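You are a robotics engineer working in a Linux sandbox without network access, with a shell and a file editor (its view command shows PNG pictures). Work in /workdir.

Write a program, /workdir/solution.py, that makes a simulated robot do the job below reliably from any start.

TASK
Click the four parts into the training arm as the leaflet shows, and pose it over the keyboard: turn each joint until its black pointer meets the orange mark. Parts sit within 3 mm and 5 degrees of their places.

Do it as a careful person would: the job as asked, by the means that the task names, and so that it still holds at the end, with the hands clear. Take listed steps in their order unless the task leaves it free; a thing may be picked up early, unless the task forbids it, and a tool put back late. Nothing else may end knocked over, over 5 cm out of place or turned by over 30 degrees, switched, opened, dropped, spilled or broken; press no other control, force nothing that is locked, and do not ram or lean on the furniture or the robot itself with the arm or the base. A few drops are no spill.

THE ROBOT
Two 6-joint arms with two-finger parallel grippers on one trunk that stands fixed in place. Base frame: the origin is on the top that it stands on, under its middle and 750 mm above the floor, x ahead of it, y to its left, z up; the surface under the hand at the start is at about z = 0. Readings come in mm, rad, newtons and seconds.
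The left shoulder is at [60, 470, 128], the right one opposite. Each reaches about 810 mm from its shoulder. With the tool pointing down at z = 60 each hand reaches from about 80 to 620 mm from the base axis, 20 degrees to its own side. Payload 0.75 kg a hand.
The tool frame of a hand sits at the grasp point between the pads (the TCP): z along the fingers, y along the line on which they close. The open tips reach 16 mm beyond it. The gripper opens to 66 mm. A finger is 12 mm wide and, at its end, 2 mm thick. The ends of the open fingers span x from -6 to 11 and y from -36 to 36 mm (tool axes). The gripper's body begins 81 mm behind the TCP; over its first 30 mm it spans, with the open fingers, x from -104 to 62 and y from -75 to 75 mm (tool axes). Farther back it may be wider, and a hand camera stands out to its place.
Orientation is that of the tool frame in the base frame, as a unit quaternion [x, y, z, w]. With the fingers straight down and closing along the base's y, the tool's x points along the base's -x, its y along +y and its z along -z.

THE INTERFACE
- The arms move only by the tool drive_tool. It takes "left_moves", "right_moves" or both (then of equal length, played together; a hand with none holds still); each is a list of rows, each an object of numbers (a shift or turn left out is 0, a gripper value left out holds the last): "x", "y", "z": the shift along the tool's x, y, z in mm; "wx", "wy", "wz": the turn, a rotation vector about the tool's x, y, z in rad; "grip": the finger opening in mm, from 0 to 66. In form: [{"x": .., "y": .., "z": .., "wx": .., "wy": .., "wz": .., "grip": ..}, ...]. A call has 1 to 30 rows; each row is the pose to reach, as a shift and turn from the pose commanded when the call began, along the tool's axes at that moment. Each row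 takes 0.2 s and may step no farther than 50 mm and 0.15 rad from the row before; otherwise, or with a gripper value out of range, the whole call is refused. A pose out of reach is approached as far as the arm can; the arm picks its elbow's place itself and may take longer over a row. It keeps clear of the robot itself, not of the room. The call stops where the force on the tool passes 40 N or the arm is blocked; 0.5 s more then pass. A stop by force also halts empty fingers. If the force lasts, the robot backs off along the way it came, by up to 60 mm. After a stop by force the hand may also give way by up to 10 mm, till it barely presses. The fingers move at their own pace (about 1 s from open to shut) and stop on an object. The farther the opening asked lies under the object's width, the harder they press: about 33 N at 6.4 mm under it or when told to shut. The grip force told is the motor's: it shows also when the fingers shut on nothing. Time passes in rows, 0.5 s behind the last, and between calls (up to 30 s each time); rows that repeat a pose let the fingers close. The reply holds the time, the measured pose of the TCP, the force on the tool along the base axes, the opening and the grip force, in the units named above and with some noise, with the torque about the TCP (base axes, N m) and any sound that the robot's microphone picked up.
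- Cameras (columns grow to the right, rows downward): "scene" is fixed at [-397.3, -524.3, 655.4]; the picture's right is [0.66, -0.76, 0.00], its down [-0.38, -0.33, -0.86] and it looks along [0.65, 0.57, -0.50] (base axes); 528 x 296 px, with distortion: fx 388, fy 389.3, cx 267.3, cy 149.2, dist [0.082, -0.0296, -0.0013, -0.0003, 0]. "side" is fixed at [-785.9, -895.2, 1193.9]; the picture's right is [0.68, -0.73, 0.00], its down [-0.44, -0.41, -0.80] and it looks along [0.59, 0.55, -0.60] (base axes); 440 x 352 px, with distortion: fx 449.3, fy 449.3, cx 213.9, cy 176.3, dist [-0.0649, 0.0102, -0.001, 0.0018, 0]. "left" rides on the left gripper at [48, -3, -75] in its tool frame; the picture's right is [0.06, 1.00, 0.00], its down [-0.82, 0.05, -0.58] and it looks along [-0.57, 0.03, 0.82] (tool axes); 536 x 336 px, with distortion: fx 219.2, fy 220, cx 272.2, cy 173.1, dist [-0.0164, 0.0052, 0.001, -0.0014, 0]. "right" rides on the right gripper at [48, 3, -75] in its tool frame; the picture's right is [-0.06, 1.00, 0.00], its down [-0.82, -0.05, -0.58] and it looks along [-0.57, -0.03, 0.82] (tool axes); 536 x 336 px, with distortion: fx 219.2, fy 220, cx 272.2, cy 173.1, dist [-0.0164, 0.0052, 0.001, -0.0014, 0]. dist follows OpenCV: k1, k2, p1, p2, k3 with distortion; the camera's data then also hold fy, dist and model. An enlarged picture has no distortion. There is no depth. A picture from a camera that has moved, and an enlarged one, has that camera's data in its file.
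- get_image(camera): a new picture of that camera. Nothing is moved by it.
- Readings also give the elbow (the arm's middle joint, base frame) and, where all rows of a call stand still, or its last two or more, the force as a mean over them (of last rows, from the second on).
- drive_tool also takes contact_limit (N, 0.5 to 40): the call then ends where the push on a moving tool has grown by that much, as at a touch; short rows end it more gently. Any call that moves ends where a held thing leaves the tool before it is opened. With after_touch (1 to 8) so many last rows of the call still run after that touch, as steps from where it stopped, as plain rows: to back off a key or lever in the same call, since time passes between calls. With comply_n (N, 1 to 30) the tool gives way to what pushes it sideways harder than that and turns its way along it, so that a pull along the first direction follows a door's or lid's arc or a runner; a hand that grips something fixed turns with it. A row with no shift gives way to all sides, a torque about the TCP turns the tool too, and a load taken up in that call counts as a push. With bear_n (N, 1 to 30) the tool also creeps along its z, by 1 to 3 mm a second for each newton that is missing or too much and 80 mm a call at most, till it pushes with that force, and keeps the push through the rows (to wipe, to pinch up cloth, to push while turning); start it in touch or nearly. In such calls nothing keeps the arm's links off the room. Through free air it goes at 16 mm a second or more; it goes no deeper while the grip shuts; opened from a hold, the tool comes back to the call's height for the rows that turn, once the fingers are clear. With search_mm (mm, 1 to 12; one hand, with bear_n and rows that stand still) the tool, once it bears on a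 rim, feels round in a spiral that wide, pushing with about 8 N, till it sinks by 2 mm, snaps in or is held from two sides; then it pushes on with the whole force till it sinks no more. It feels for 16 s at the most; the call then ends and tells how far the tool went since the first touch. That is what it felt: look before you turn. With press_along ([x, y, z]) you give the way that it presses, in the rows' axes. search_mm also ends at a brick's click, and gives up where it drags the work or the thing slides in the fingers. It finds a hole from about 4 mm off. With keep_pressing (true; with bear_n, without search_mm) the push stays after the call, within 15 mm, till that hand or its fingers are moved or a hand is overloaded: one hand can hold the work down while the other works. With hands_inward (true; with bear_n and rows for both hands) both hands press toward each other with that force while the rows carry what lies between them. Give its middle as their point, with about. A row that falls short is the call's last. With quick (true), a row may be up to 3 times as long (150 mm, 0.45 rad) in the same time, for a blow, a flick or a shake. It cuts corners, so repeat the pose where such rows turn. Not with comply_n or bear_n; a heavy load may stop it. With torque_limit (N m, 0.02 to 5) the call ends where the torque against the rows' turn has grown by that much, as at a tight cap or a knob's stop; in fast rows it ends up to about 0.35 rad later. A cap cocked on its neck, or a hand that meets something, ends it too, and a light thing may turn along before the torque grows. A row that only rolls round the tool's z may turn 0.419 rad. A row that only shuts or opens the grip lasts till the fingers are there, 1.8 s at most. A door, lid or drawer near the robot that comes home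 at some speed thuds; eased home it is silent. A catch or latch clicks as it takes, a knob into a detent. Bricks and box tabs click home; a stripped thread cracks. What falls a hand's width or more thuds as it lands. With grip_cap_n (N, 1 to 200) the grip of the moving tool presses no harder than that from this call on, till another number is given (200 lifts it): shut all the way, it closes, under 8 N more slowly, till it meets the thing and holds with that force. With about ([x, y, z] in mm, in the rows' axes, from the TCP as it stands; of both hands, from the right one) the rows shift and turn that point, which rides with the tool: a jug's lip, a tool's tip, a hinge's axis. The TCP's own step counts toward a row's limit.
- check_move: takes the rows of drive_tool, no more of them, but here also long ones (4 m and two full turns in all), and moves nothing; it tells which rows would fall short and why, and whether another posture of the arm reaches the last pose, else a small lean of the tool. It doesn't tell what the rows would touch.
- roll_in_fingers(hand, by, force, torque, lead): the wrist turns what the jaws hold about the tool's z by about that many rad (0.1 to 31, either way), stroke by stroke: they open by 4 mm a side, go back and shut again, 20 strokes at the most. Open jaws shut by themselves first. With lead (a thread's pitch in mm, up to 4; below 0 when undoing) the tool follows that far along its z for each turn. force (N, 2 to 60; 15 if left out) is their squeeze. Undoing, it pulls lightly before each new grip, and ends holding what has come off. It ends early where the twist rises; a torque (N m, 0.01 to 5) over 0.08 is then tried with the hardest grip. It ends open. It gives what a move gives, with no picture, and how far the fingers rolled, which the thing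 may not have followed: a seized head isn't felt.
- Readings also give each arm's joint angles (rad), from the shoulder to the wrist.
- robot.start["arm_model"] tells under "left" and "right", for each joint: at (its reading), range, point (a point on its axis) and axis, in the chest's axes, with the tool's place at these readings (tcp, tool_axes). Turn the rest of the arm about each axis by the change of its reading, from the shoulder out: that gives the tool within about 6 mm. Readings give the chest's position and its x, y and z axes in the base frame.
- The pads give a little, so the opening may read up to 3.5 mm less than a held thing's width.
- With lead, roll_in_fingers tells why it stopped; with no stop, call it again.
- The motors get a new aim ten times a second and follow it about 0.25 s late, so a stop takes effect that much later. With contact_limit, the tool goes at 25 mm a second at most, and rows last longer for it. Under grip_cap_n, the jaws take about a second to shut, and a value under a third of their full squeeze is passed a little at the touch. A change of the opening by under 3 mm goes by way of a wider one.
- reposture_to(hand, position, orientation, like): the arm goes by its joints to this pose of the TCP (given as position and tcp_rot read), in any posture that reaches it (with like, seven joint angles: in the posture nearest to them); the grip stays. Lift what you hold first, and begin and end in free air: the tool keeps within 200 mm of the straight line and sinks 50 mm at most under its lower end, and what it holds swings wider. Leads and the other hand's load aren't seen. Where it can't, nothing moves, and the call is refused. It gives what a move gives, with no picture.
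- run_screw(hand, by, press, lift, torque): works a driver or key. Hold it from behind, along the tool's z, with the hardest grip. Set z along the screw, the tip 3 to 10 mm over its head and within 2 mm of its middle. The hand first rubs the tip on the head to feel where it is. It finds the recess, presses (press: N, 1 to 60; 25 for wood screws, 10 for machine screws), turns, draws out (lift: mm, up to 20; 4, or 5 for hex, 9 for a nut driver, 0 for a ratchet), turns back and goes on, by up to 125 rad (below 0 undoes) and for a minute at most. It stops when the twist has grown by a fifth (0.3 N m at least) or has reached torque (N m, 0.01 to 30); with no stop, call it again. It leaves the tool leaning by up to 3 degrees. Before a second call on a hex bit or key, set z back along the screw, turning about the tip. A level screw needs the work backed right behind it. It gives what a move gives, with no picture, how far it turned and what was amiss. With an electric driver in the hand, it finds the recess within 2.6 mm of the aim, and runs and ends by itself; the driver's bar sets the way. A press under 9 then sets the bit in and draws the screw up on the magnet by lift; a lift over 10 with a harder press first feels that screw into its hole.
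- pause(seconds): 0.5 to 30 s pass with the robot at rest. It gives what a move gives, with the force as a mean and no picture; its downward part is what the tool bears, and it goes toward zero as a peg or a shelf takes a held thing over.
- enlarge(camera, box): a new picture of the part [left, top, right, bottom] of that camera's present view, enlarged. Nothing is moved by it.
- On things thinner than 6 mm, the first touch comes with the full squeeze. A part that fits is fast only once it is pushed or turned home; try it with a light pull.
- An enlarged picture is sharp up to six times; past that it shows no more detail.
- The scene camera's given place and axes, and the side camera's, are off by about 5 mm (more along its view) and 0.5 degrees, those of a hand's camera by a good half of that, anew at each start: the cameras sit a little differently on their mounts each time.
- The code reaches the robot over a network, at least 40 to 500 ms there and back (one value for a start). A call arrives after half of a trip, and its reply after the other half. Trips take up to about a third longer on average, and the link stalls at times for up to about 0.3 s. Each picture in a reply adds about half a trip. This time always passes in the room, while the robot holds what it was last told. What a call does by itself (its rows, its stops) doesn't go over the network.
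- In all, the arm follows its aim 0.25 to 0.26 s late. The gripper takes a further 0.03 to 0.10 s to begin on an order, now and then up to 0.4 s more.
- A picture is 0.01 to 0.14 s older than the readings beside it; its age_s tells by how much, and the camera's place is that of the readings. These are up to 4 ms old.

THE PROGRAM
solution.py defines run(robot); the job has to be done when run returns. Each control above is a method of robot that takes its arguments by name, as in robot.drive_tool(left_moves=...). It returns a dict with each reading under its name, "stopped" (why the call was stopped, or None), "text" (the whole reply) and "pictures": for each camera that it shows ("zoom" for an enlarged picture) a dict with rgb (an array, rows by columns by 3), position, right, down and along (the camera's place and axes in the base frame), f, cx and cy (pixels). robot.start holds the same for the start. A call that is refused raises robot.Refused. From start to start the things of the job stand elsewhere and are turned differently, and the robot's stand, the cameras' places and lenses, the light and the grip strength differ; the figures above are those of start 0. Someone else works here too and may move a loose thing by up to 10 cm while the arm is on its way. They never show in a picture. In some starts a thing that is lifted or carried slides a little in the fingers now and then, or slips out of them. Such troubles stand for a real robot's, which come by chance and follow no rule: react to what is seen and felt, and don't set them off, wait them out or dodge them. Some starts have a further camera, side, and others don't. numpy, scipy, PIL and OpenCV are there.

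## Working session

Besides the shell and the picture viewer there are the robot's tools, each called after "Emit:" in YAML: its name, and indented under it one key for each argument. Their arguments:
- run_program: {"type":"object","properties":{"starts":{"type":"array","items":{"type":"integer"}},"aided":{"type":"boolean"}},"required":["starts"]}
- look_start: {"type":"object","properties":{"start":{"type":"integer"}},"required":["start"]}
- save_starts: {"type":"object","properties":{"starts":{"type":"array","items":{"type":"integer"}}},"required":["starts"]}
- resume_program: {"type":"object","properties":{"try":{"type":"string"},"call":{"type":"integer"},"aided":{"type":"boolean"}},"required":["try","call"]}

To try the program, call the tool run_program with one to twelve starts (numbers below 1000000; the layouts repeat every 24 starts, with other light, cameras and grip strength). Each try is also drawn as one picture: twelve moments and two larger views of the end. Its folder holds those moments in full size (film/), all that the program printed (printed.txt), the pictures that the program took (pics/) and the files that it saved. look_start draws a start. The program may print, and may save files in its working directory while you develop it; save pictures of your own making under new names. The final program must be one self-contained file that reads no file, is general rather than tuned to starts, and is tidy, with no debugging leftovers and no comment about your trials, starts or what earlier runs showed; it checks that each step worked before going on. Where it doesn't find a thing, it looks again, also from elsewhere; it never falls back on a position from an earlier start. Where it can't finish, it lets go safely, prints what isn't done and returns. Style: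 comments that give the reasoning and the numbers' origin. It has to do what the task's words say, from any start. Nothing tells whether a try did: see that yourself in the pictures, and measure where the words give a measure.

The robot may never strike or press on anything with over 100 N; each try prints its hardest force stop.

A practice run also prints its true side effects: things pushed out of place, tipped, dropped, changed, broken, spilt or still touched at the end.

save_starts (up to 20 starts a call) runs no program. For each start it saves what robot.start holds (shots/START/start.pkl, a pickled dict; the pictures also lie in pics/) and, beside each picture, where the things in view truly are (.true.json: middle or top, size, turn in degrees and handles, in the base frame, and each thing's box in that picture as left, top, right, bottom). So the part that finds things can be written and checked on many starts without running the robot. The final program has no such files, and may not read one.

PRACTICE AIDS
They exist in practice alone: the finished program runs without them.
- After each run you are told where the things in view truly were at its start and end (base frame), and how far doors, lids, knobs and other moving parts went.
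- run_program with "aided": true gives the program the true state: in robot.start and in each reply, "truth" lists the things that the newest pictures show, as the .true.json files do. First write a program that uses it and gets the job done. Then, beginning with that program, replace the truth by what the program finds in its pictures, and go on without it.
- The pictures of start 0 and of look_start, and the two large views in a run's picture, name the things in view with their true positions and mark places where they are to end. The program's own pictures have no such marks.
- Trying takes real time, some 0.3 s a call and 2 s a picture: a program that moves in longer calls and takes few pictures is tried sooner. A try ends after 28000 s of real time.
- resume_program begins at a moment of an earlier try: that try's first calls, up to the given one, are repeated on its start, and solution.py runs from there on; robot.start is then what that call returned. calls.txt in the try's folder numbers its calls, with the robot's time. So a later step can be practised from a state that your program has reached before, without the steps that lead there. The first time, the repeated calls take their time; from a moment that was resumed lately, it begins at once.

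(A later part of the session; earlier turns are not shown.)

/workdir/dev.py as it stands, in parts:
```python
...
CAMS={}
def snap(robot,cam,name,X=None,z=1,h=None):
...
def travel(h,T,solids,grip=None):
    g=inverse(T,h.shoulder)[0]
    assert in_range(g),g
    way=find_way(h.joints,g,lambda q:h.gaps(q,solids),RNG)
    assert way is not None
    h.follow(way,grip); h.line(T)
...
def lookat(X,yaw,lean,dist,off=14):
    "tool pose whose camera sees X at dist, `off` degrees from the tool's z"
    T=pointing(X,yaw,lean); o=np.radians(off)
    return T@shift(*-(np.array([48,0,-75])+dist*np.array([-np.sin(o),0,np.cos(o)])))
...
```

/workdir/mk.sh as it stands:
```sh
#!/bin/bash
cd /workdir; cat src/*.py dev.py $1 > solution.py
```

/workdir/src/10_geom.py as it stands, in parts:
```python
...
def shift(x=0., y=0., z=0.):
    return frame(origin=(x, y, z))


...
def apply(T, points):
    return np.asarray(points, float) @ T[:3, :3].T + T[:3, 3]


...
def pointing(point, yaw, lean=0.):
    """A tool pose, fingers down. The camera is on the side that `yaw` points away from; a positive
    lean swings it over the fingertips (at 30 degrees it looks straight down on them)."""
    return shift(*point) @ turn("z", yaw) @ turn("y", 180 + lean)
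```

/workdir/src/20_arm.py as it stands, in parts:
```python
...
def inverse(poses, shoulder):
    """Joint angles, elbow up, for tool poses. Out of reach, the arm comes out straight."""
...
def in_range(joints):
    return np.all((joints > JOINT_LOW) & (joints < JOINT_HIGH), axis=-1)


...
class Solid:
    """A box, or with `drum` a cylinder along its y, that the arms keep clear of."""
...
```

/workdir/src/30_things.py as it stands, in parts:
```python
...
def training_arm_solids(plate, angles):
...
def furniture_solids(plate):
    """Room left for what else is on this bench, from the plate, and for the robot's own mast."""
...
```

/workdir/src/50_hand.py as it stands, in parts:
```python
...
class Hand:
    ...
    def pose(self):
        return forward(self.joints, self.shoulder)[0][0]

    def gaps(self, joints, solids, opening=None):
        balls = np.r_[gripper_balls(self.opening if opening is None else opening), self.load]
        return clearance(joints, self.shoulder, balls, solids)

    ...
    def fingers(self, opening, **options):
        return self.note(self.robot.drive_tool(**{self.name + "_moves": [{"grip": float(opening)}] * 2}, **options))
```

View /workdir/v/a.png

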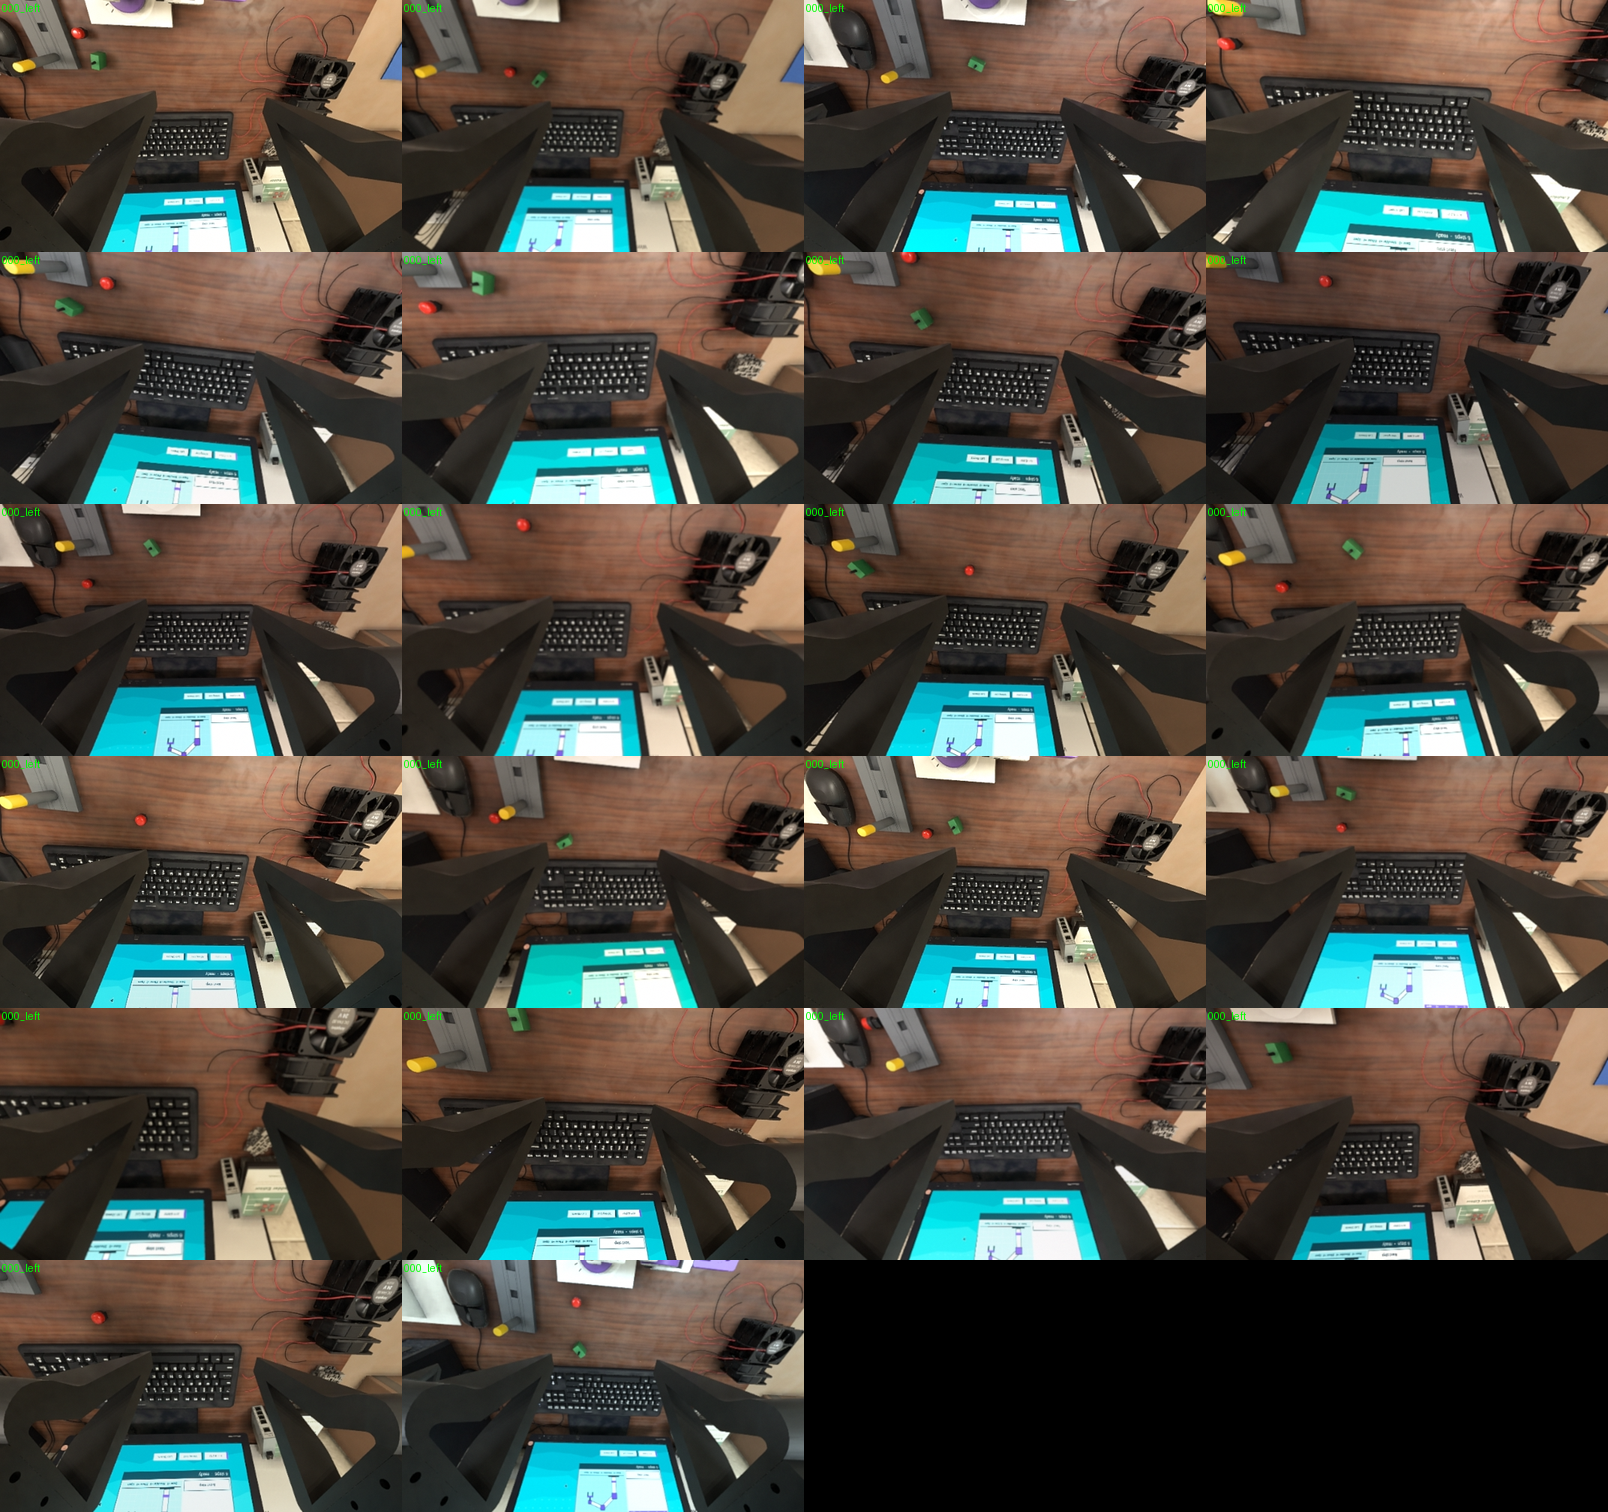

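```bash
cd /workdir && cat > e10.py <<'EOF'
def vps(X,dist,tilts,azs):
    for tilt in tilts:
        for az in azs:
            for yaw,lean in ((az,14-tilt),(az+180,14+tilt)):
                yield lookat(np.array(X,float),yaw,lean,dist)
def run(robot):
    L,R=Hand(robot,'left'),Hand(robot,'right')
    truth={}
    for c in ('scene','right','left'):
        for t in robot.get_image(camera=c)['truth']: truth[t['name']]=t
    for t in robot.start['truth']: truth[t['name']]=t
    y0=[t['pivot'][1] for k,t in truth.items() if k in('training arm shoulder','training arm turret')]
    y0=y0[0] if y0 else round(truth['mouse']['centre'][1]+265)
    W=shift(170,y0,0)
    s=truth['stylus']['centre']
    sol=training_arm_solids(W,[90,0,45,-45])+furniture_solids(W)+[Solid('rack',shift(s[0]-100,s[1]),(-125,-45,0),(125,45,20)),Solid('sty',shift(*s[:2]),(-8,-8,0),(8,8,106)),Solid('parts',np.eye(4),(0,-200,0),(450,300,50))]
    data=[]
    def shot(tag,X,z):
        r=snap(robot,'left',tag,X,z,L); p=pickle.load(open(tag+'.pkl','rb')); p['tag']=tag; data.append(p)
        import os; os.remove(tag+'.pkl')
        for t in r['truth']: truth[t['name']]=t
    def go(cands):
        for T in cands:
            q=inverse(T,L.shoulder)
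            if in_range(q)[0] and L.gaps(q,sol)[0]>28:
                try: travel(L,T,sol)
                except AssertionError: continue
                return True
        print('no view'); return False
    if R.pose[1,3]>-300: travel(R,pointing((170,-400,300),0),sol)
    for k,(X,az,tilt) in enumerate((((230,290,0),-90,14),((230,130,0),-90,20),((230,-60,0),-90,35),((150,0,0),-120,35),((340,60,0),-45,30),((300,200,0),-10,20))):
        if go(vps(X,430,(tilt,tilt+10),(az,az+15,az-15))): shot('s%d'%k,np.array(X,float),1.6)
    X=apply(W,[0,0,26])
    for k,(az,tilt,d) in enumerate(((0,25,330),(45,35,300),(135,35,300),(180,30,300),(-135,35,300),(-45,35,300),(20,50,260),(-150,55,260))):
        if go(vps(X,d,(tilt,tilt-10,tilt+10),(az,az+15,az-15))):
            shot('p%d'%k,X,2); shot('q%d'%k,None,1)
    for o in (20,45,66):
        L.fingers(o); shot('f%d'%o,apply(L.pose,[0,0,10]),1.7)
    for name in ('battery pack','radio receiver','signal lamp','stylus'):
        if name not in truth: print('no',name); continue
        X=np.array(truth[name]['centre'],float)
        if name=='stylus': X[2]=80
        az0=np.degrees(np.arctan2(X[1]-470,X[0]-60))
        for k,(azs,tilts) in enumerate((((-40,-60,-20,-90),(35,25,45)),((40,60,20,90),(50,40,30)))):
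            if go(vps(X,190,tilts,az0+np.array(azs))): shot(name[:3]+str(k),X,3)
    pickle.dump(dict(data=data,truth=truth,y0=y0,mount=CAMS['left'][1],start={k:v for k,v in robot.start.items()}),open('data.pkl','wb'))
    print('\n'*3000)
EOF
./mk.sh e10.py
```

```text
(no output)
```

Emit:
run_program:
  starts: [0,9,14,21]
  aided: true

```text
start 0: the program ran to its end; ended at 160 s after 96 calls; force stops 0; side effects: none; picture: runs/020_start0/film.png
truly, at the start (base frame, mm): battery pack middle [152.0, -51.0, 18.0], turned -7.0 degrees; radio receiver middle [282.0, 144.0, 25.0], turned 177.0 degrees; signal lamp middle [366.0, 90.0, 16.0], turned 40.0 degrees; stylus middle [307.0, 53.0, 63.0], turned 2.0 degrees; usb stick middle [372.0, -192.0, 154.0], turned -177.0 degrees; training arm elbow middle [192.0, 274.0, 166.0], turned to 45.0 degrees (shut -75.0, open 45.0); training arm wrist middle [192.0, 348.0, 145.0], turned to -45.0 degrees (shut -75.0, open 75.0); training arm shoulder middle [192.0, 210.0, 196.0], turned to 0.0 degrees (shut -30.0, open 75.0); left mouse button middle [322.0, -44.0, 23.0], slid to -0.0 (shut 0.0, open 1.0); scroll wheel middle [325.0, -59.0, 22.0], turned to -0.0 degrees (shut 0.0, open 360.0); right mouse button middle [318.0, -73.0, 23.0], slid to -0.0 (shut 0.0, open 1.0); disc tray middle [451.0, -214.0, 262.0], slid to 0.0 (shut 0.0, open 130.0); mouse middle [295.0, -55.0, 18.0], turned -98.0 degrees; keypad point key middle [469.0, 21.0, 20.0], slid to -0.0 (shut 0.0, open 4.0); keypad enter key middle [479.0, 2.0, 21.0], slid to -0.0 (shut 0.0, open 4.0); keypad zero key middle [468.0, 49.0, 20.0], slid to -0.0 (shut 0.0, open 4.0)
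truly, at the end (base frame, mm): battery pack middle [152.0, -51.0, 18.0], turned -7.0 degrees; radio receiver middle [282.0, 144.0, 25.0], turned 177.0 degrees; signal lamp middle [366.0, 90.0, 16.0], turned 40.0 degrees; stylus middle [307.0, 53.0, 63.0], turned 2.0 degrees; arm kit rack middle [207.0, 50.0, 40.0], turned 2.0 degrees; training arm shoulder middle [192.0, 210.0, 196.0], turned to 0.0 degrees (shut -30.0, open 75.0); left mouse button middle [322.0, -44.0, 23.0], slid to -0.0 (shut 0.0, open 1.0); training arm turret middle [192.0, 210.0, 68.0], turned to 90.0 degrees (shut -45.0, open 135.0); mouse middle [295.0, -55.0, 18.0], turned -98.0 degrees; right mouse button middle [318.0, -73.0, 23.0], slid to -0.0 (shut 0.0, open 1.0); training arm elbow middle [192.0, 274.0, 166.0], turned to 45.0 degrees (shut -75.0, open 45.0); training arm middle [170.0, 210.0, 13.0], turned -90.0 degrees; keypad zero key middle [468.0, 49.0, 20.0], slid to -0.0 (shut 0.0, open 4.0); right arrow key middle [468.0, 82.0, 20.0], slid to -0.0 (shut 0.0, open 4.0); down arrow key middle [467.0, 102.0, 20.0], slid to -0.0 (shut 0.0, open 4.0); keypad point key middle [469.0, 21.0, 20.0], slid to -0.0 (shut 0.0, open 4.0)
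truly, parts that move: training arm elbow turns from -75 (shut) to 45 (open) degrees: 45 at the start, 45 to 45 on the way, 45 at the end; training arm wrist turns from -75 (shut) to 75 (open) degrees: -45 at the start, -45 to -45 on the way, -45 at the end; training arm shoulder turns from -30 (shut) to 75 (open) degrees: 0 at the start, 0 to 0 on the way, 0 at the end; left mouse button slides from 0 (shut) to 1 (open) mm: -0 at the start, -0 to -0 on the way, -0 at the end; scroll wheel turns from 0 (shut) to 360 (open) degrees: -0 at the start, -0 to -0 on the way, -0 at the end; right mouse button slides from 0 (shut) to 1 (open) mm: -0 at the start, -0 to -0 on the way, -0 at the end; disc tray slides from 0 (shut) to 130 (open) mm: 0 at the start, 0 to 0 on the way, 0 at the end; keypad point key slides from 0 (shut) to 4 (open) mm: -0 at the start, -0 to -0 on the way, -0 at the end

start 9: the program ran to its end; ended at 130 s after 92 calls; force stops 0; side effects: none; picture: runs/020_start9/film.png
truly, at the start (base frame, mm): battery pack middle [57.0, 116.0, 18.0], turned -76.0 degrees; radio receiver middle [293.0, 245.0, 25.0], turned -126.0 degrees; signal lamp middle [350.0, 245.0, 16.0], turned -1.0 degrees; stylus middle [334.0, 122.0, 63.0], turned -2.0 degrees; twenty-four volt fan middle [425.0, -430.0, 13.0], turned -71.0 degrees; twenty-four volt fan rotor middle [425.0, -430.0, 11.0], turned to -0.0 degrees (shut 0.0, open 360.0); twelve volt fan middle [398.0, -560.0, 13.0], turned -94.0 degrees; twelve volt fan rotor middle [398.0, -560.0, 11.0], turned to -0.0 degrees (shut 0.0, open 360.0); usb stick middle [330.0, -391.0, 8.0], turned -22.0 degrees; blank disc middle [275.0, -500.0, 10.0], turned -90.0 degrees; disc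 holder middle [275.0, -500.0, 10.0], turned -90.0 degrees; training arm elbow middle [192.0, 326.0, 163.0], turned to 45.0 degrees (shut -75.0, open 45.0); training arm shoulder middle [192.0, 264.0, 196.0], turned to 2.5 degrees (shut -30.0, open 75.0); twelve volt fan plug middle [517.0, -546.0, 5.0], turned -94.0 degrees; usb stick middle [278.0, -370.0, 8.0], turned -114.0 degrees; training arm wrist middle [192.0, 399.0, 134.0], turned to -39.2 degrees (shut -75.0, open 75.0)
truly, at the end (base frame, mm): battery pack middle [57.0, 116.0, 18.0], turned -76.0 degrees; radio receiver middle [293.0, 245.0, 25.0], turned -126.0 degrees; signal lamp middle [350.0, 245.0, 16.0], turned -1.0 degrees; stylus middle [334.0, 122.0, 63.0], turned -2.0 degrees; arm kit rack middle [235.0, 126.0, 40.0], turned -2.0 degrees; training arm shoulder middle [192.0, 264.0, 196.0], turned to 2.5 degrees (shut -30.0, open 75.0); left mouse button middle [322.0, 6.0, 23.0], slid to -0.0 (shut 0.0, open 1.0); twenty-four volt fan middle [425.0, -430.0, 13.0], turned -71.0 degrees; twenty-four volt fan rotor middle [425.0, -430.0, 11.0], turned to -0.0 degrees (shut 0.0, open 360.0); mouse middle [295.0, -5.0, 18.0], turned -98.0 degrees; training arm turret middle [192.0, 260.0, 68.0], turned to 90.2 degrees (shut -45.0, open 135.0); right mouse button middle [318.0, -23.0, 23.0], slid to -0.0 (shut 0.0, open 1.0); twelve volt fan middle [398.0, -560.0, 13.0], turned -94.0 degrees; twelve volt fan rotor middle [398.0, -560.0, 11.0], turned to -0.0 degrees (shut 0.0, open 360.0); usb stick middle [330.0, -391.0, 8.0], turned -22.0 degrees; blank disc middle [275.0, -500.0, 10.0], turned -90.0 degrees
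truly, parts that move: twenty-four volt fan rotor turns from 0 (shut) to 360 (open) degrees: -0 at the start, -0 to -0 on the way, -0 at the end; twelve volt fan rotor turns from 0 (shut) to 360 (open) degrees: -0 at the start, -0 to -0 on the way, -0 at the end; training arm elbow turns from -75 (shut) to 45 (open) degrees: 45 at the start, 45 to 45 on the way, 45 at the end; training arm shoulder turns from -30 (shut) to 75 (open) degrees: 2.5 at the start, 2.5 to 2.5 on the way, 2.5 at the end; training arm wrist turns from -75 (shut) to 75 (open) degrees: -39.2 at the start, -39.2 to -39.2 on the way, -39.2 at the end; training arm turret turns from -45 (shut) to 135 (open) degrees: 90.2 at the start, 90.2 to 90.2 on the way, 90.2 at the end; space key slides from 0 (shut) to 4 (open) mm: -0 at the start, -0 to -0 on the way, -0 at the end; right alt key slides from 0 (shut) to 4 (open) mm: -0 at the start, -0 to -0 on the way, -0 at the end

start 14: the program ran to its end; ended at 114 s after 86 calls; force stops 0; side effects: none; picture: runs/020_start14/film.png
truly, at the start (base frame, mm): battery pack middle [107.0, -43.0, 14.0], turned -4.0 degrees; radio receiver middle [318.0, 191.0, 25.0], turned 45.0 degrees; signal lamp middle [389.0, 38.0, 16.0], turned -140.0 degrees; stylus middle [320.0, 37.0, 63.0], turned 0.0 degrees; training arm shoulder middle [192.0, 210.0, 196.0], turned to 0.0 degrees (shut -30.0, open 75.0); usb stick middle [372.0, -192.0, 154.0], turned -177.0 degrees; training arm elbow middle [192.0, 274.0, 166.0], turned to 45.0 degrees (shut -75.0, open 45.0); left mouse button middle [322.0, -44.0, 23.0], slid to -0.0 (shut 0.0, open 1.0); scroll wheel middle [325.0, -59.0, 22.0], turned to -0.0 degrees (shut 0.0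, open 360.0); training arm wrist middle [192.0, 348.0, 145.0], turned to -45.0 degrees (shut -75.0, open 75.0); right mouse button middle [318.0, -73.0, 23.0], slid to -0.0 (shut 0.0, open 1.0); disc tray middle [451.0, -214.0, 262.0], slid to 0.0 (shut 0.0, open 130.0); mouse middle [295.0, -55.0, 18.0], turned -98.0 degrees; keypad point key middle [469.0, 21.0, 20.0], slid to -0.0 (shut 0.0, open 4.0); keypad enter key middle [479.0, 2.0, 21.0], slid to -0.0 (shut 0.0, open 4.0); keypad zero key middle [468.0, 49.0, 20.0], slid to -0.0 (shut 0.0, open 4.0)
truly, at the end (base frame, mm): battery pack middle [107.0, -43.0, 14.0], turned -4.0 degrees; radio receiver middle [318.0, 191.0, 25.0], turned 45.0 degrees; signal lamp middle [389.0, 38.0, 16.0], turned -140.0 degrees; stylus middle [320.0, 37.0, 63.0], turned 0.0 degrees; arm kit rack middle [220.0, 37.0, 40.0], turned 0.0 degrees; left mouse button middle [322.0, -44.0, 23.0], slid to -0.0 (shut 0.0, open 1.0); mouse middle [295.0, -55.0, 18.0], turned -98.0 degrees; training arm shoulder middle [192.0, 210.0, 196.0], turned to 0.0 degrees (shut -30.0, open 75.0); right mouse button middle [318.0, -73.0, 23.0], slid to -0.0 (shut 0.0, open 1.0); training arm turret middle [192.0, 210.0, 68.0], turned to 90.0 degrees (shut -45.0, open 135.0); usb stick middle [372.0, -192.0, 154.0], turned -177.0 degrees; training arm elbow middle [192.0, 274.0, 166.0], turned to 45.0 degrees (shut -75.0, open 45.0); training arm middle [170.0, 210.0, 13.0], turned -90.0 degrees; keypad zero key middle [468.0, 49.0, 20.0], slid to -0.0 (shut 0.0, open 4.0); keypad point key middle [469.0, 21.0, 20.0], slid to -0.0 (shut 0.0, open 4.0); right arrow key middle [468.0, 82.0, 20.0], slid to -0.0 (shut 0.0, open 4.0)
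truly, parts that move: training arm shoulder turns from -30 (shut) to 75 (open) degrees: 0 at the start, 0 to 0 on the way, 0 at the end; training arm elbow turns from -75 (shut) to 45 (open) degrees: 45 at the start, 45 to 45 on the way, 45 at the end; left mouse button slides from 0 (shut) to 1 (open) mm: -0 at the start, -0 to -0 on the way, -0 at the end; scroll wheel turns from 0 (shut) to 360 (open) degrees: -0 at the start, -0 to -0 on the way, -0 at the end; training arm wrist turns from -75 (shut) to 75 (open) degrees: -45 at the start, -45 to -45 on the way, -45 at the end; right mouse button slides from 0 (shut) to 1 (open) mm: -0 at the start, -0 to -0 on the way, -0 at the end; disc tray slides from 0 (shut) to 130 (open) mm: 0 at the start, 0 to 0 on the way, 0 at the end; keypad point key slides from 0 (shut) to 4 (open) mm: -0 at the start, -0 to -0 on the way, -0 at the end

start 21: the program ran to its end; ended at 162 s after 96 calls; force stops 0; side effects: none; picture: runs/020_start21/film.png
truly, at the start (base frame, mm): battery pack middle [195.0, -35.0, 18.0], turned -91.0 degrees; radio receiver middle [222.0, 52.0, 32.0], turned 12.0 degrees; signal lamp middle [272.0, 4.0, 10.0], turned 5.0 degrees; stylus middle [328.0, 74.0, 63.0], turned 12.0 degrees; usb stick middle [372.0, -191.0, 154.0], turned -178.0 degrees; training arm shoulder middle [192.0, 210.0, 196.0], turned to 0.0 degrees (shut -30.0, open 75.0); training arm elbow middle [192.0, 274.0, 166.0], turned to 45.0 degrees (shut -75.0, open 45.0); left mouse button middle [322.0, -44.0, 23.0], slid to -0.0 (shut 0.0, open 1.0); scroll wheel middle [325.0, -59.0, 22.0], turned to -0.0 degrees (shut 0.0, open 360.0); right mouse button middle [318.0, -73.0, 23.0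], slid to -0.0 (shut 0.0, open 1.0); disc tray middle [450.0, -214.0, 262.0], slid to 0.1 (shut 0.0, open 130.0); mouse middle [295.0, -55.0, 18.0], turned -98.0 degrees; training arm wrist middle [192.0, 348.0, 145.0], turned to -45.0 degrees (shut -75.0, open 75.0); keypad point key middle [469.0, 21.0, 20.0], slid to -0.0 (shut 0.0, open 4.0); keypad enter key middle [479.0, 2.0, 21.0], slid to -0.0 (shut 0.0, open 4.0); keypad zero key middle [468.0, 49.0, 20.0], slid to -0.0 (shut 0.0, open 4.0)
truly, at the end (base frame, mm): battery pack middle [195.0, -35.0, 18.0], turned -91.0 degrees; radio receiver middle [222.0, 52.0, 32.0], turned 12.0 degrees; signal lamp middle [272.0, 4.0, 10.0], turned 5.0 degrees; stylus middle [328.0, 74.0, 63.0], turned 12.0 degrees; arm kit rack middle [230.0, 54.0, 40.0], turned 12.0 degrees; training arm shoulder middle [192.0, 210.0, 196.0], turned to 0.0 degrees (shut -30.0, open 75.0); left mouse button middle [322.0, -44.0, 23.0], slid to -0.0 (shut 0.0, open 1.0); training arm turret middle [192.0, 210.0, 68.0], turned to 90.0 degrees (shut -45.0, open 135.0); mouse middle [295.0, -55.0, 18.0], turned -98.0 degrees; right mouse button middle [318.0, -73.0, 23.0], slid to -0.0 (shut 0.0, open 1.0); training arm elbow middle [192.0, 274.0, 166.0], turned to 45.0 degrees (shut -75.0, open 45.0); training arm middle [170.0, 210.0, 13.0], turned -90.0 degrees; keypad zero key middle [468.0, 49.0, 20.0], slid to -0.0 (shut 0.0, open 4.0); right arrow key middle [468.0, 82.0, 20.0], slid to -0.0 (shut 0.0, open 4.0); down arrow key middle [467.0, 102.0, 20.0], slid to -0.0 (shut 0.0, open 4.0); keypad point key middle [469.0, 21.0, 20.0], slid to -0.0 (shut 0.0, open 4.0)
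truly, parts that move: training arm shoulder turns from -30 (shut) to 75 (open) degrees: 0 at the start, 0 to 0 on the way, 0 at the end; training arm elbow turns from -75 (shut) to 45 (open) degrees: 45 at the start, 45 to 45 on the way, 45 at the end; left mouse button slides from 0 (shut) to 1 (open) mm: -0 at the start, -0 to -0 on the way, -0 at the end; scroll wheel turns from 0 (shut) to 360 (open) degrees: -0 at the start, -0 to -0 on the way, -0 at the end; right mouse button slides from 0 (shut) to 1 (open) mm: -0 at the start, -0 to -0 on the way, -0 at the end; disc tray slides from 0 (shut) to 130 (open) mm: 0.1 at the start, 0.1 to 0.1 on the way, 0.1 at the end; training arm wrist turns from -75 (shut) to 75 (open) degrees: -45 at the start, -45 to -45 on the way, -45 at the end; keypad point key slides from 0 (shut) to 4 (open) mm: -0 at the start, -0 to -0 on the way, -0 at the end
```

```bash
cd /workdir && ls && ls runs && cat src/10_geom.py src/20_arm.py
```

```text
a1.py
a2.py
a3.py
a4.py
a5.py
ana.py
dev.py
e1.py
e10.py
e2.py
e3.py
e4.py
e5.py
e6.py
e7.py
e8.py
e9.py
err.pkl
kin.py
last.sh
lay.py
mk.sh
mont.py
ov.py
pics
runs
shots
solution.py
src
start0
t.py
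tools_sum.py
v
xlib.py
002_start1
004_start1
005_start0
006_start0
007_start0
008_start12
008_start16
008_start22
008_start3
009_start0
010_start0
011_start0
012_start0
013_start0
014_start0
015_start0
016_start0
017_start0
018_start0
019_start0
020_start0
020_start14
020_start21
020_start9
import cv2
import numpy as np
from scipy.optimize import least_squares
from scipy.spatial.transform import Rotation

inv, norm = np.linalg.inv, np.linalg.norm


class Stuck(Exception):
    """A step that can't be done or can't be confirmed."""


# ---------------------------------------------------------------------------------------------
# Geometry. Poses are 4 x 4 matrices, lengths are mm.
# ---------------------------------------------------------------------------------------------

def frame(axes=np.eye(3), origin=(0, 0, 0)):
    T = np.eye(4)
    T[:3, :3], T[:3, 3] = axes, origin
    return T


def shift(x=0., y=0., z=0.):
    return frame(origin=(x, y, z))


def turn(axis, degrees):
    c, s = np.cos(np.radians(degrees)), np.sin(np.radians(degrees))
    i, j = {"x": (1, 2), "y": (2, 0), "z": (0, 1)}[axis]
    T = np.eye(4)
    T[i, i], T[i, j], T[j, i], T[j, j] = c, -s, s, c
    return T


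def screw(six):
    """The pose for a shift and a rotation vector (rad)."""
    return frame(cv2.Rodrigues(np.array(six[3:], float))[0], six[:3])


def unscrew(T):
    return np.r_[T[:3, 3], Rotation.from_matrix(T[:3, :3]).as_rotvec()]


def apply(T, points):
    return np.asarray(points, float) @ T[:3, :3].T + T[:3, 3]


def between(A, B, share):
    return A @ screw(unscrew(inv(A) @ B) * share)


def apart(A, B):
    """How far two poses are from each other: mm and degrees."""
    d = unscrew(inv(A) @ B)
    return norm(d[:3]), np.degrees(norm(d[3:]))


def heading(T):
    return np.degrees(np.arctan2(T[1, 0], T[0, 0]))


def pointing(point, yaw, lean=0.):
    """A tool pose, fingers down. The camera is on the side that `yaw` points away from; a positive
    lean swings it over the fingertips (at 30 degrees it looks straight down on them)."""
    return shift(*point) @ turn("z", yaw) @ turn("y", 180 + lean)


# ---------------------------------------------------------------------------------------------
# The robot's arms: kinematics, and their bulk as a set of balls.
# Joint order: heading of the arm, shoulder, elbow, forearm roll, wrist bend, tool roll.
# ---------------------------------------------------------------------------------------------

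UPPER_ARM, FOREARM, WRIST_TO_TCP = 305.9, 300., 200.    # from robot.start["arm_model"]
CRANK = np.arctan2(60, 300)                             # the upper arm is bent forward by 60 mm
# The joints' ranges, less room for the error of the readings. The wrist stays bent, away from
# its singular pose, and the elbow stays short of straight.
JOINT_LOW = np.array([-2.9, -1.7, .42, -2.9, .3, -2.93])
JOINT_HIGH = np.array([2.9, 1.15, 2.9, 2.9, 2.1, 2.93])
FLANGE = np.array([[0, 0, 1.], [0, 1, 0], [-1, 0, 0]])  # tool axes in the last link's axes


def forward(joints, shoulder):
    """Tool poses, elbows and wrists for rows of joint angles."""
    q = np.atleast_2d(joints)
    out = np.c_[np.cos(q[:, 0]), np.sin(q[:, 0]), np.zeros(len(q))]
    lean = (q[:, 1] + CRANK)[:, None]
    elbow = shoulder + UPPER_ARM * (np.sin(lean) * out + np.cos(lean) * [0, 0, 1])
    fore = Rotation.from_euler("ZY", np.c_[q[:, 0], q[:, 1] + q[:, 2] - np.pi / 2]).as_matrix()
    wrist = elbow + FOREARM * fore[:, :, 0]
    T = np.tile(np.eye(4), (len(q), 1, 1))
    T[:, :3, :3] = fore @ Rotation.from_euler("XYX", q[:, 3:]).as_matrix() @ FLANGE
    T[:, :3, 3] = wrist + WRIST_TO_TCP * T[:, :3, 2]
    return T, elbow, wrist


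def inverse(poses, shoulder):
    """Joint angles, elbow up, for tool poses. Out of reach, the arm comes out straight."""
    T = np.reshape(poses, (-1, 4, 4))
    d = T[:, :3, 3] - WRIST_TO_TCP * T[:, :3, 2] - shoulder
    head, flat = np.arctan2(d[:, 1], d[:, 0]), np.hypot(d[:, 0], d[:, 1])
    far = np.clip(norm(d, axis=1), 20, UPPER_ARM + FOREARM)
    spread = (UPPER_ARM ** 2 + far ** 2 - FOREARM ** 2) / (2 * UPPER_ARM * far)
    lean = np.arctan2(flat, d[:, 2]) - np.arccos(np.clip(spread, -1, 1))
    dip = np.arctan2(UPPER_ARM * np.cos(lean) - d[:, 2], flat - UPPER_ARM * np.sin(lean))
    fore = Rotation.from_euler("ZY", np.c_[head, dip]).as_matrix()
    G = fore.transpose(0, 2, 1) @ T[:, :3, :3] @ FLANGE.T
    return np.c_[head, lean - CRANK, dip - lean + CRANK + np.pi / 2,
                 np.arctan2(G[:, 1, 0], -G[:, 2, 0]), np.arccos(np.clip(G[:, 0, 0], -1, 1)),
                 np.arctan2(G[:, 0, 1], G[:, 0, 2])]


def in_range(joints):
    return np.all((joints > JOINT_LOW) & (joints < JOINT_HIGH), axis=-1)


def gripper_balls(opening):
    """Rows of x, y, z, radius in tool axes. A finger is a V that widens by 0.35 mm a side and
    thickens by 0.47 mm for each mm from its tip. The other balls are 4 mm fatter than the part."""
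    balls = []
    for side in (-1, 1):
        for back in (3, 9, 17, 27, 40, 56, 74):
            r = min(1.5 + .235 * back, 15)
            for edge in (-1, 1):
                balls.append((edge * max(5 + .35 * back - r, 3), side * (opening / 2 + r - .5), 16 - back, r))
        balls += [(x, side * y, -97, 25) for x in (-7, 7) for y in (20, 42, 62)]    # the rail
    balls += [(40, 0, -90, 15), (57, 0, -86, 18),                                   # the camera
              (-48, 0, -135, 22), (-86, 0, -131, 33),                               # its bracket
              (-5, 0, -135, 34), (0, 0, -168, 34), (0, 0, -200, 36)]                # the motors
    return np.array(balls, float)


class Solid:
    """A box, or with `drum` a cylinder along its y, that the arms keep clear of."""

    def __init__(self, name, pose, low, high, drum=False):
        low, high = np.array(low, float), np.array(high, float)
        self.name, self.drum, self.half = name, drum, (high - low) / 2
        self.pose = pose @ shift(*(low + high) / 2)

    def distance(self, points):
        local = np.abs((points - self.pose[:3, 3]) @ self.pose[:3, :3])
        if self.drum:
            local[..., 0], local[..., 2] = np.hypot(local[..., 0], local[..., 2]), 0
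        over = local - self.half
        return norm(np.maximum(over, 0), axis=-1) + np.minimum(over.max(axis=-1), 0)


def clearance(joints, shoulder, tool_balls, solids):
    """For each row of joint angles, the gap between the arm and the nearest solid."""
    T, elbow, wrist = forward(joints, shoulder)
    tool = tool_balls[:, :3] @ T[:, :3, :3].transpose(0, 2, 1) + T[:, None, :3, 3]
    along = np.linspace(0, 1, 8)[:-1, None]
    links = [a[:, None] + along * (b - a)[:, None] for a, b in ((shoulder[None], elbow), (elbow, wrist))]
    points = np.concatenate([tool] + links, axis=1)
    radii = np.r_[tool_balls[:, 3], [34] * 7, 40, [34] * 6]
    return np.min([(solid.distance(points) - radii).min(axis=1) for solid in solids], axis=0)


JOINT_REACH = np.array([450, 450, 400, 200, 220, 110.])     # mm of the hand's way for one rad


def joint_line(a, b, step):
    count = int(norm((b - a) * JOINT_REACH) / step) + 1
    return a + np.linspace(0, 1, count + 1)[1:, None] * (b - a)


def find_way(start, goal, gap_of, rng):
    """Corners of a free way in joint space, by two growing trees. It keeps 25 mm from everything,
    or less if it must; near its ends it keeps what those have."""
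    ends = np.array([start, goal])
    end_gaps = gap_of(ends) - 2

    def free(a, b, margin):
        q = joint_line(a, b, 12)
        way = norm((q[:, None] - ends) * JOINT_REACH, axis=2)
        return np.all(gap_of(q) >= np.minimum(margin, (end_gaps + .08 * way).min(axis=1)))

    for margin in (25, 15, 8):
        if free(start, goal, margin):
            return [start, goal]
        trees = [[[start]], [[goal]]]
        for tries in range(500):
            grow, other = trees[tries % 2], trees[1 - tries % 2]
            aim = start + rng.random() * (goal - start) + rng.normal(size=6) * [.3, .4, .4, .3, .4, .6]
            aim = np.clip(aim, JOINT_LOW, JOINT_HIGH)
            stem = min(grow, key=lambda way: norm((way[-1] - aim) * JOINT_REACH))
            aim = stem[-1] + (aim - stem[-1]) * min(1, 160 / norm((aim - stem[-1]) * JOINT_REACH))
            if not free(stem[-1], aim, margin):
                continue
            grow.append(stem + [aim])
            meet = min(other, key=lambda way: norm((way[-1] - aim) * JOINT_REACH))
            if free(aim, meet[-1], margin):
                way = (grow[-1] + meet[::-1])[::-1 if tries % 2 else 1]
                corners = [way[0]]
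                while len(way) > 1:
                    skip = next(k for k in range(len(way) - 1, 0, -1) if k == 1 or free(way[0], way[k], margin))
                    way = way[skip:]
                    corners.append(way[0])
                return corners
    return None
```

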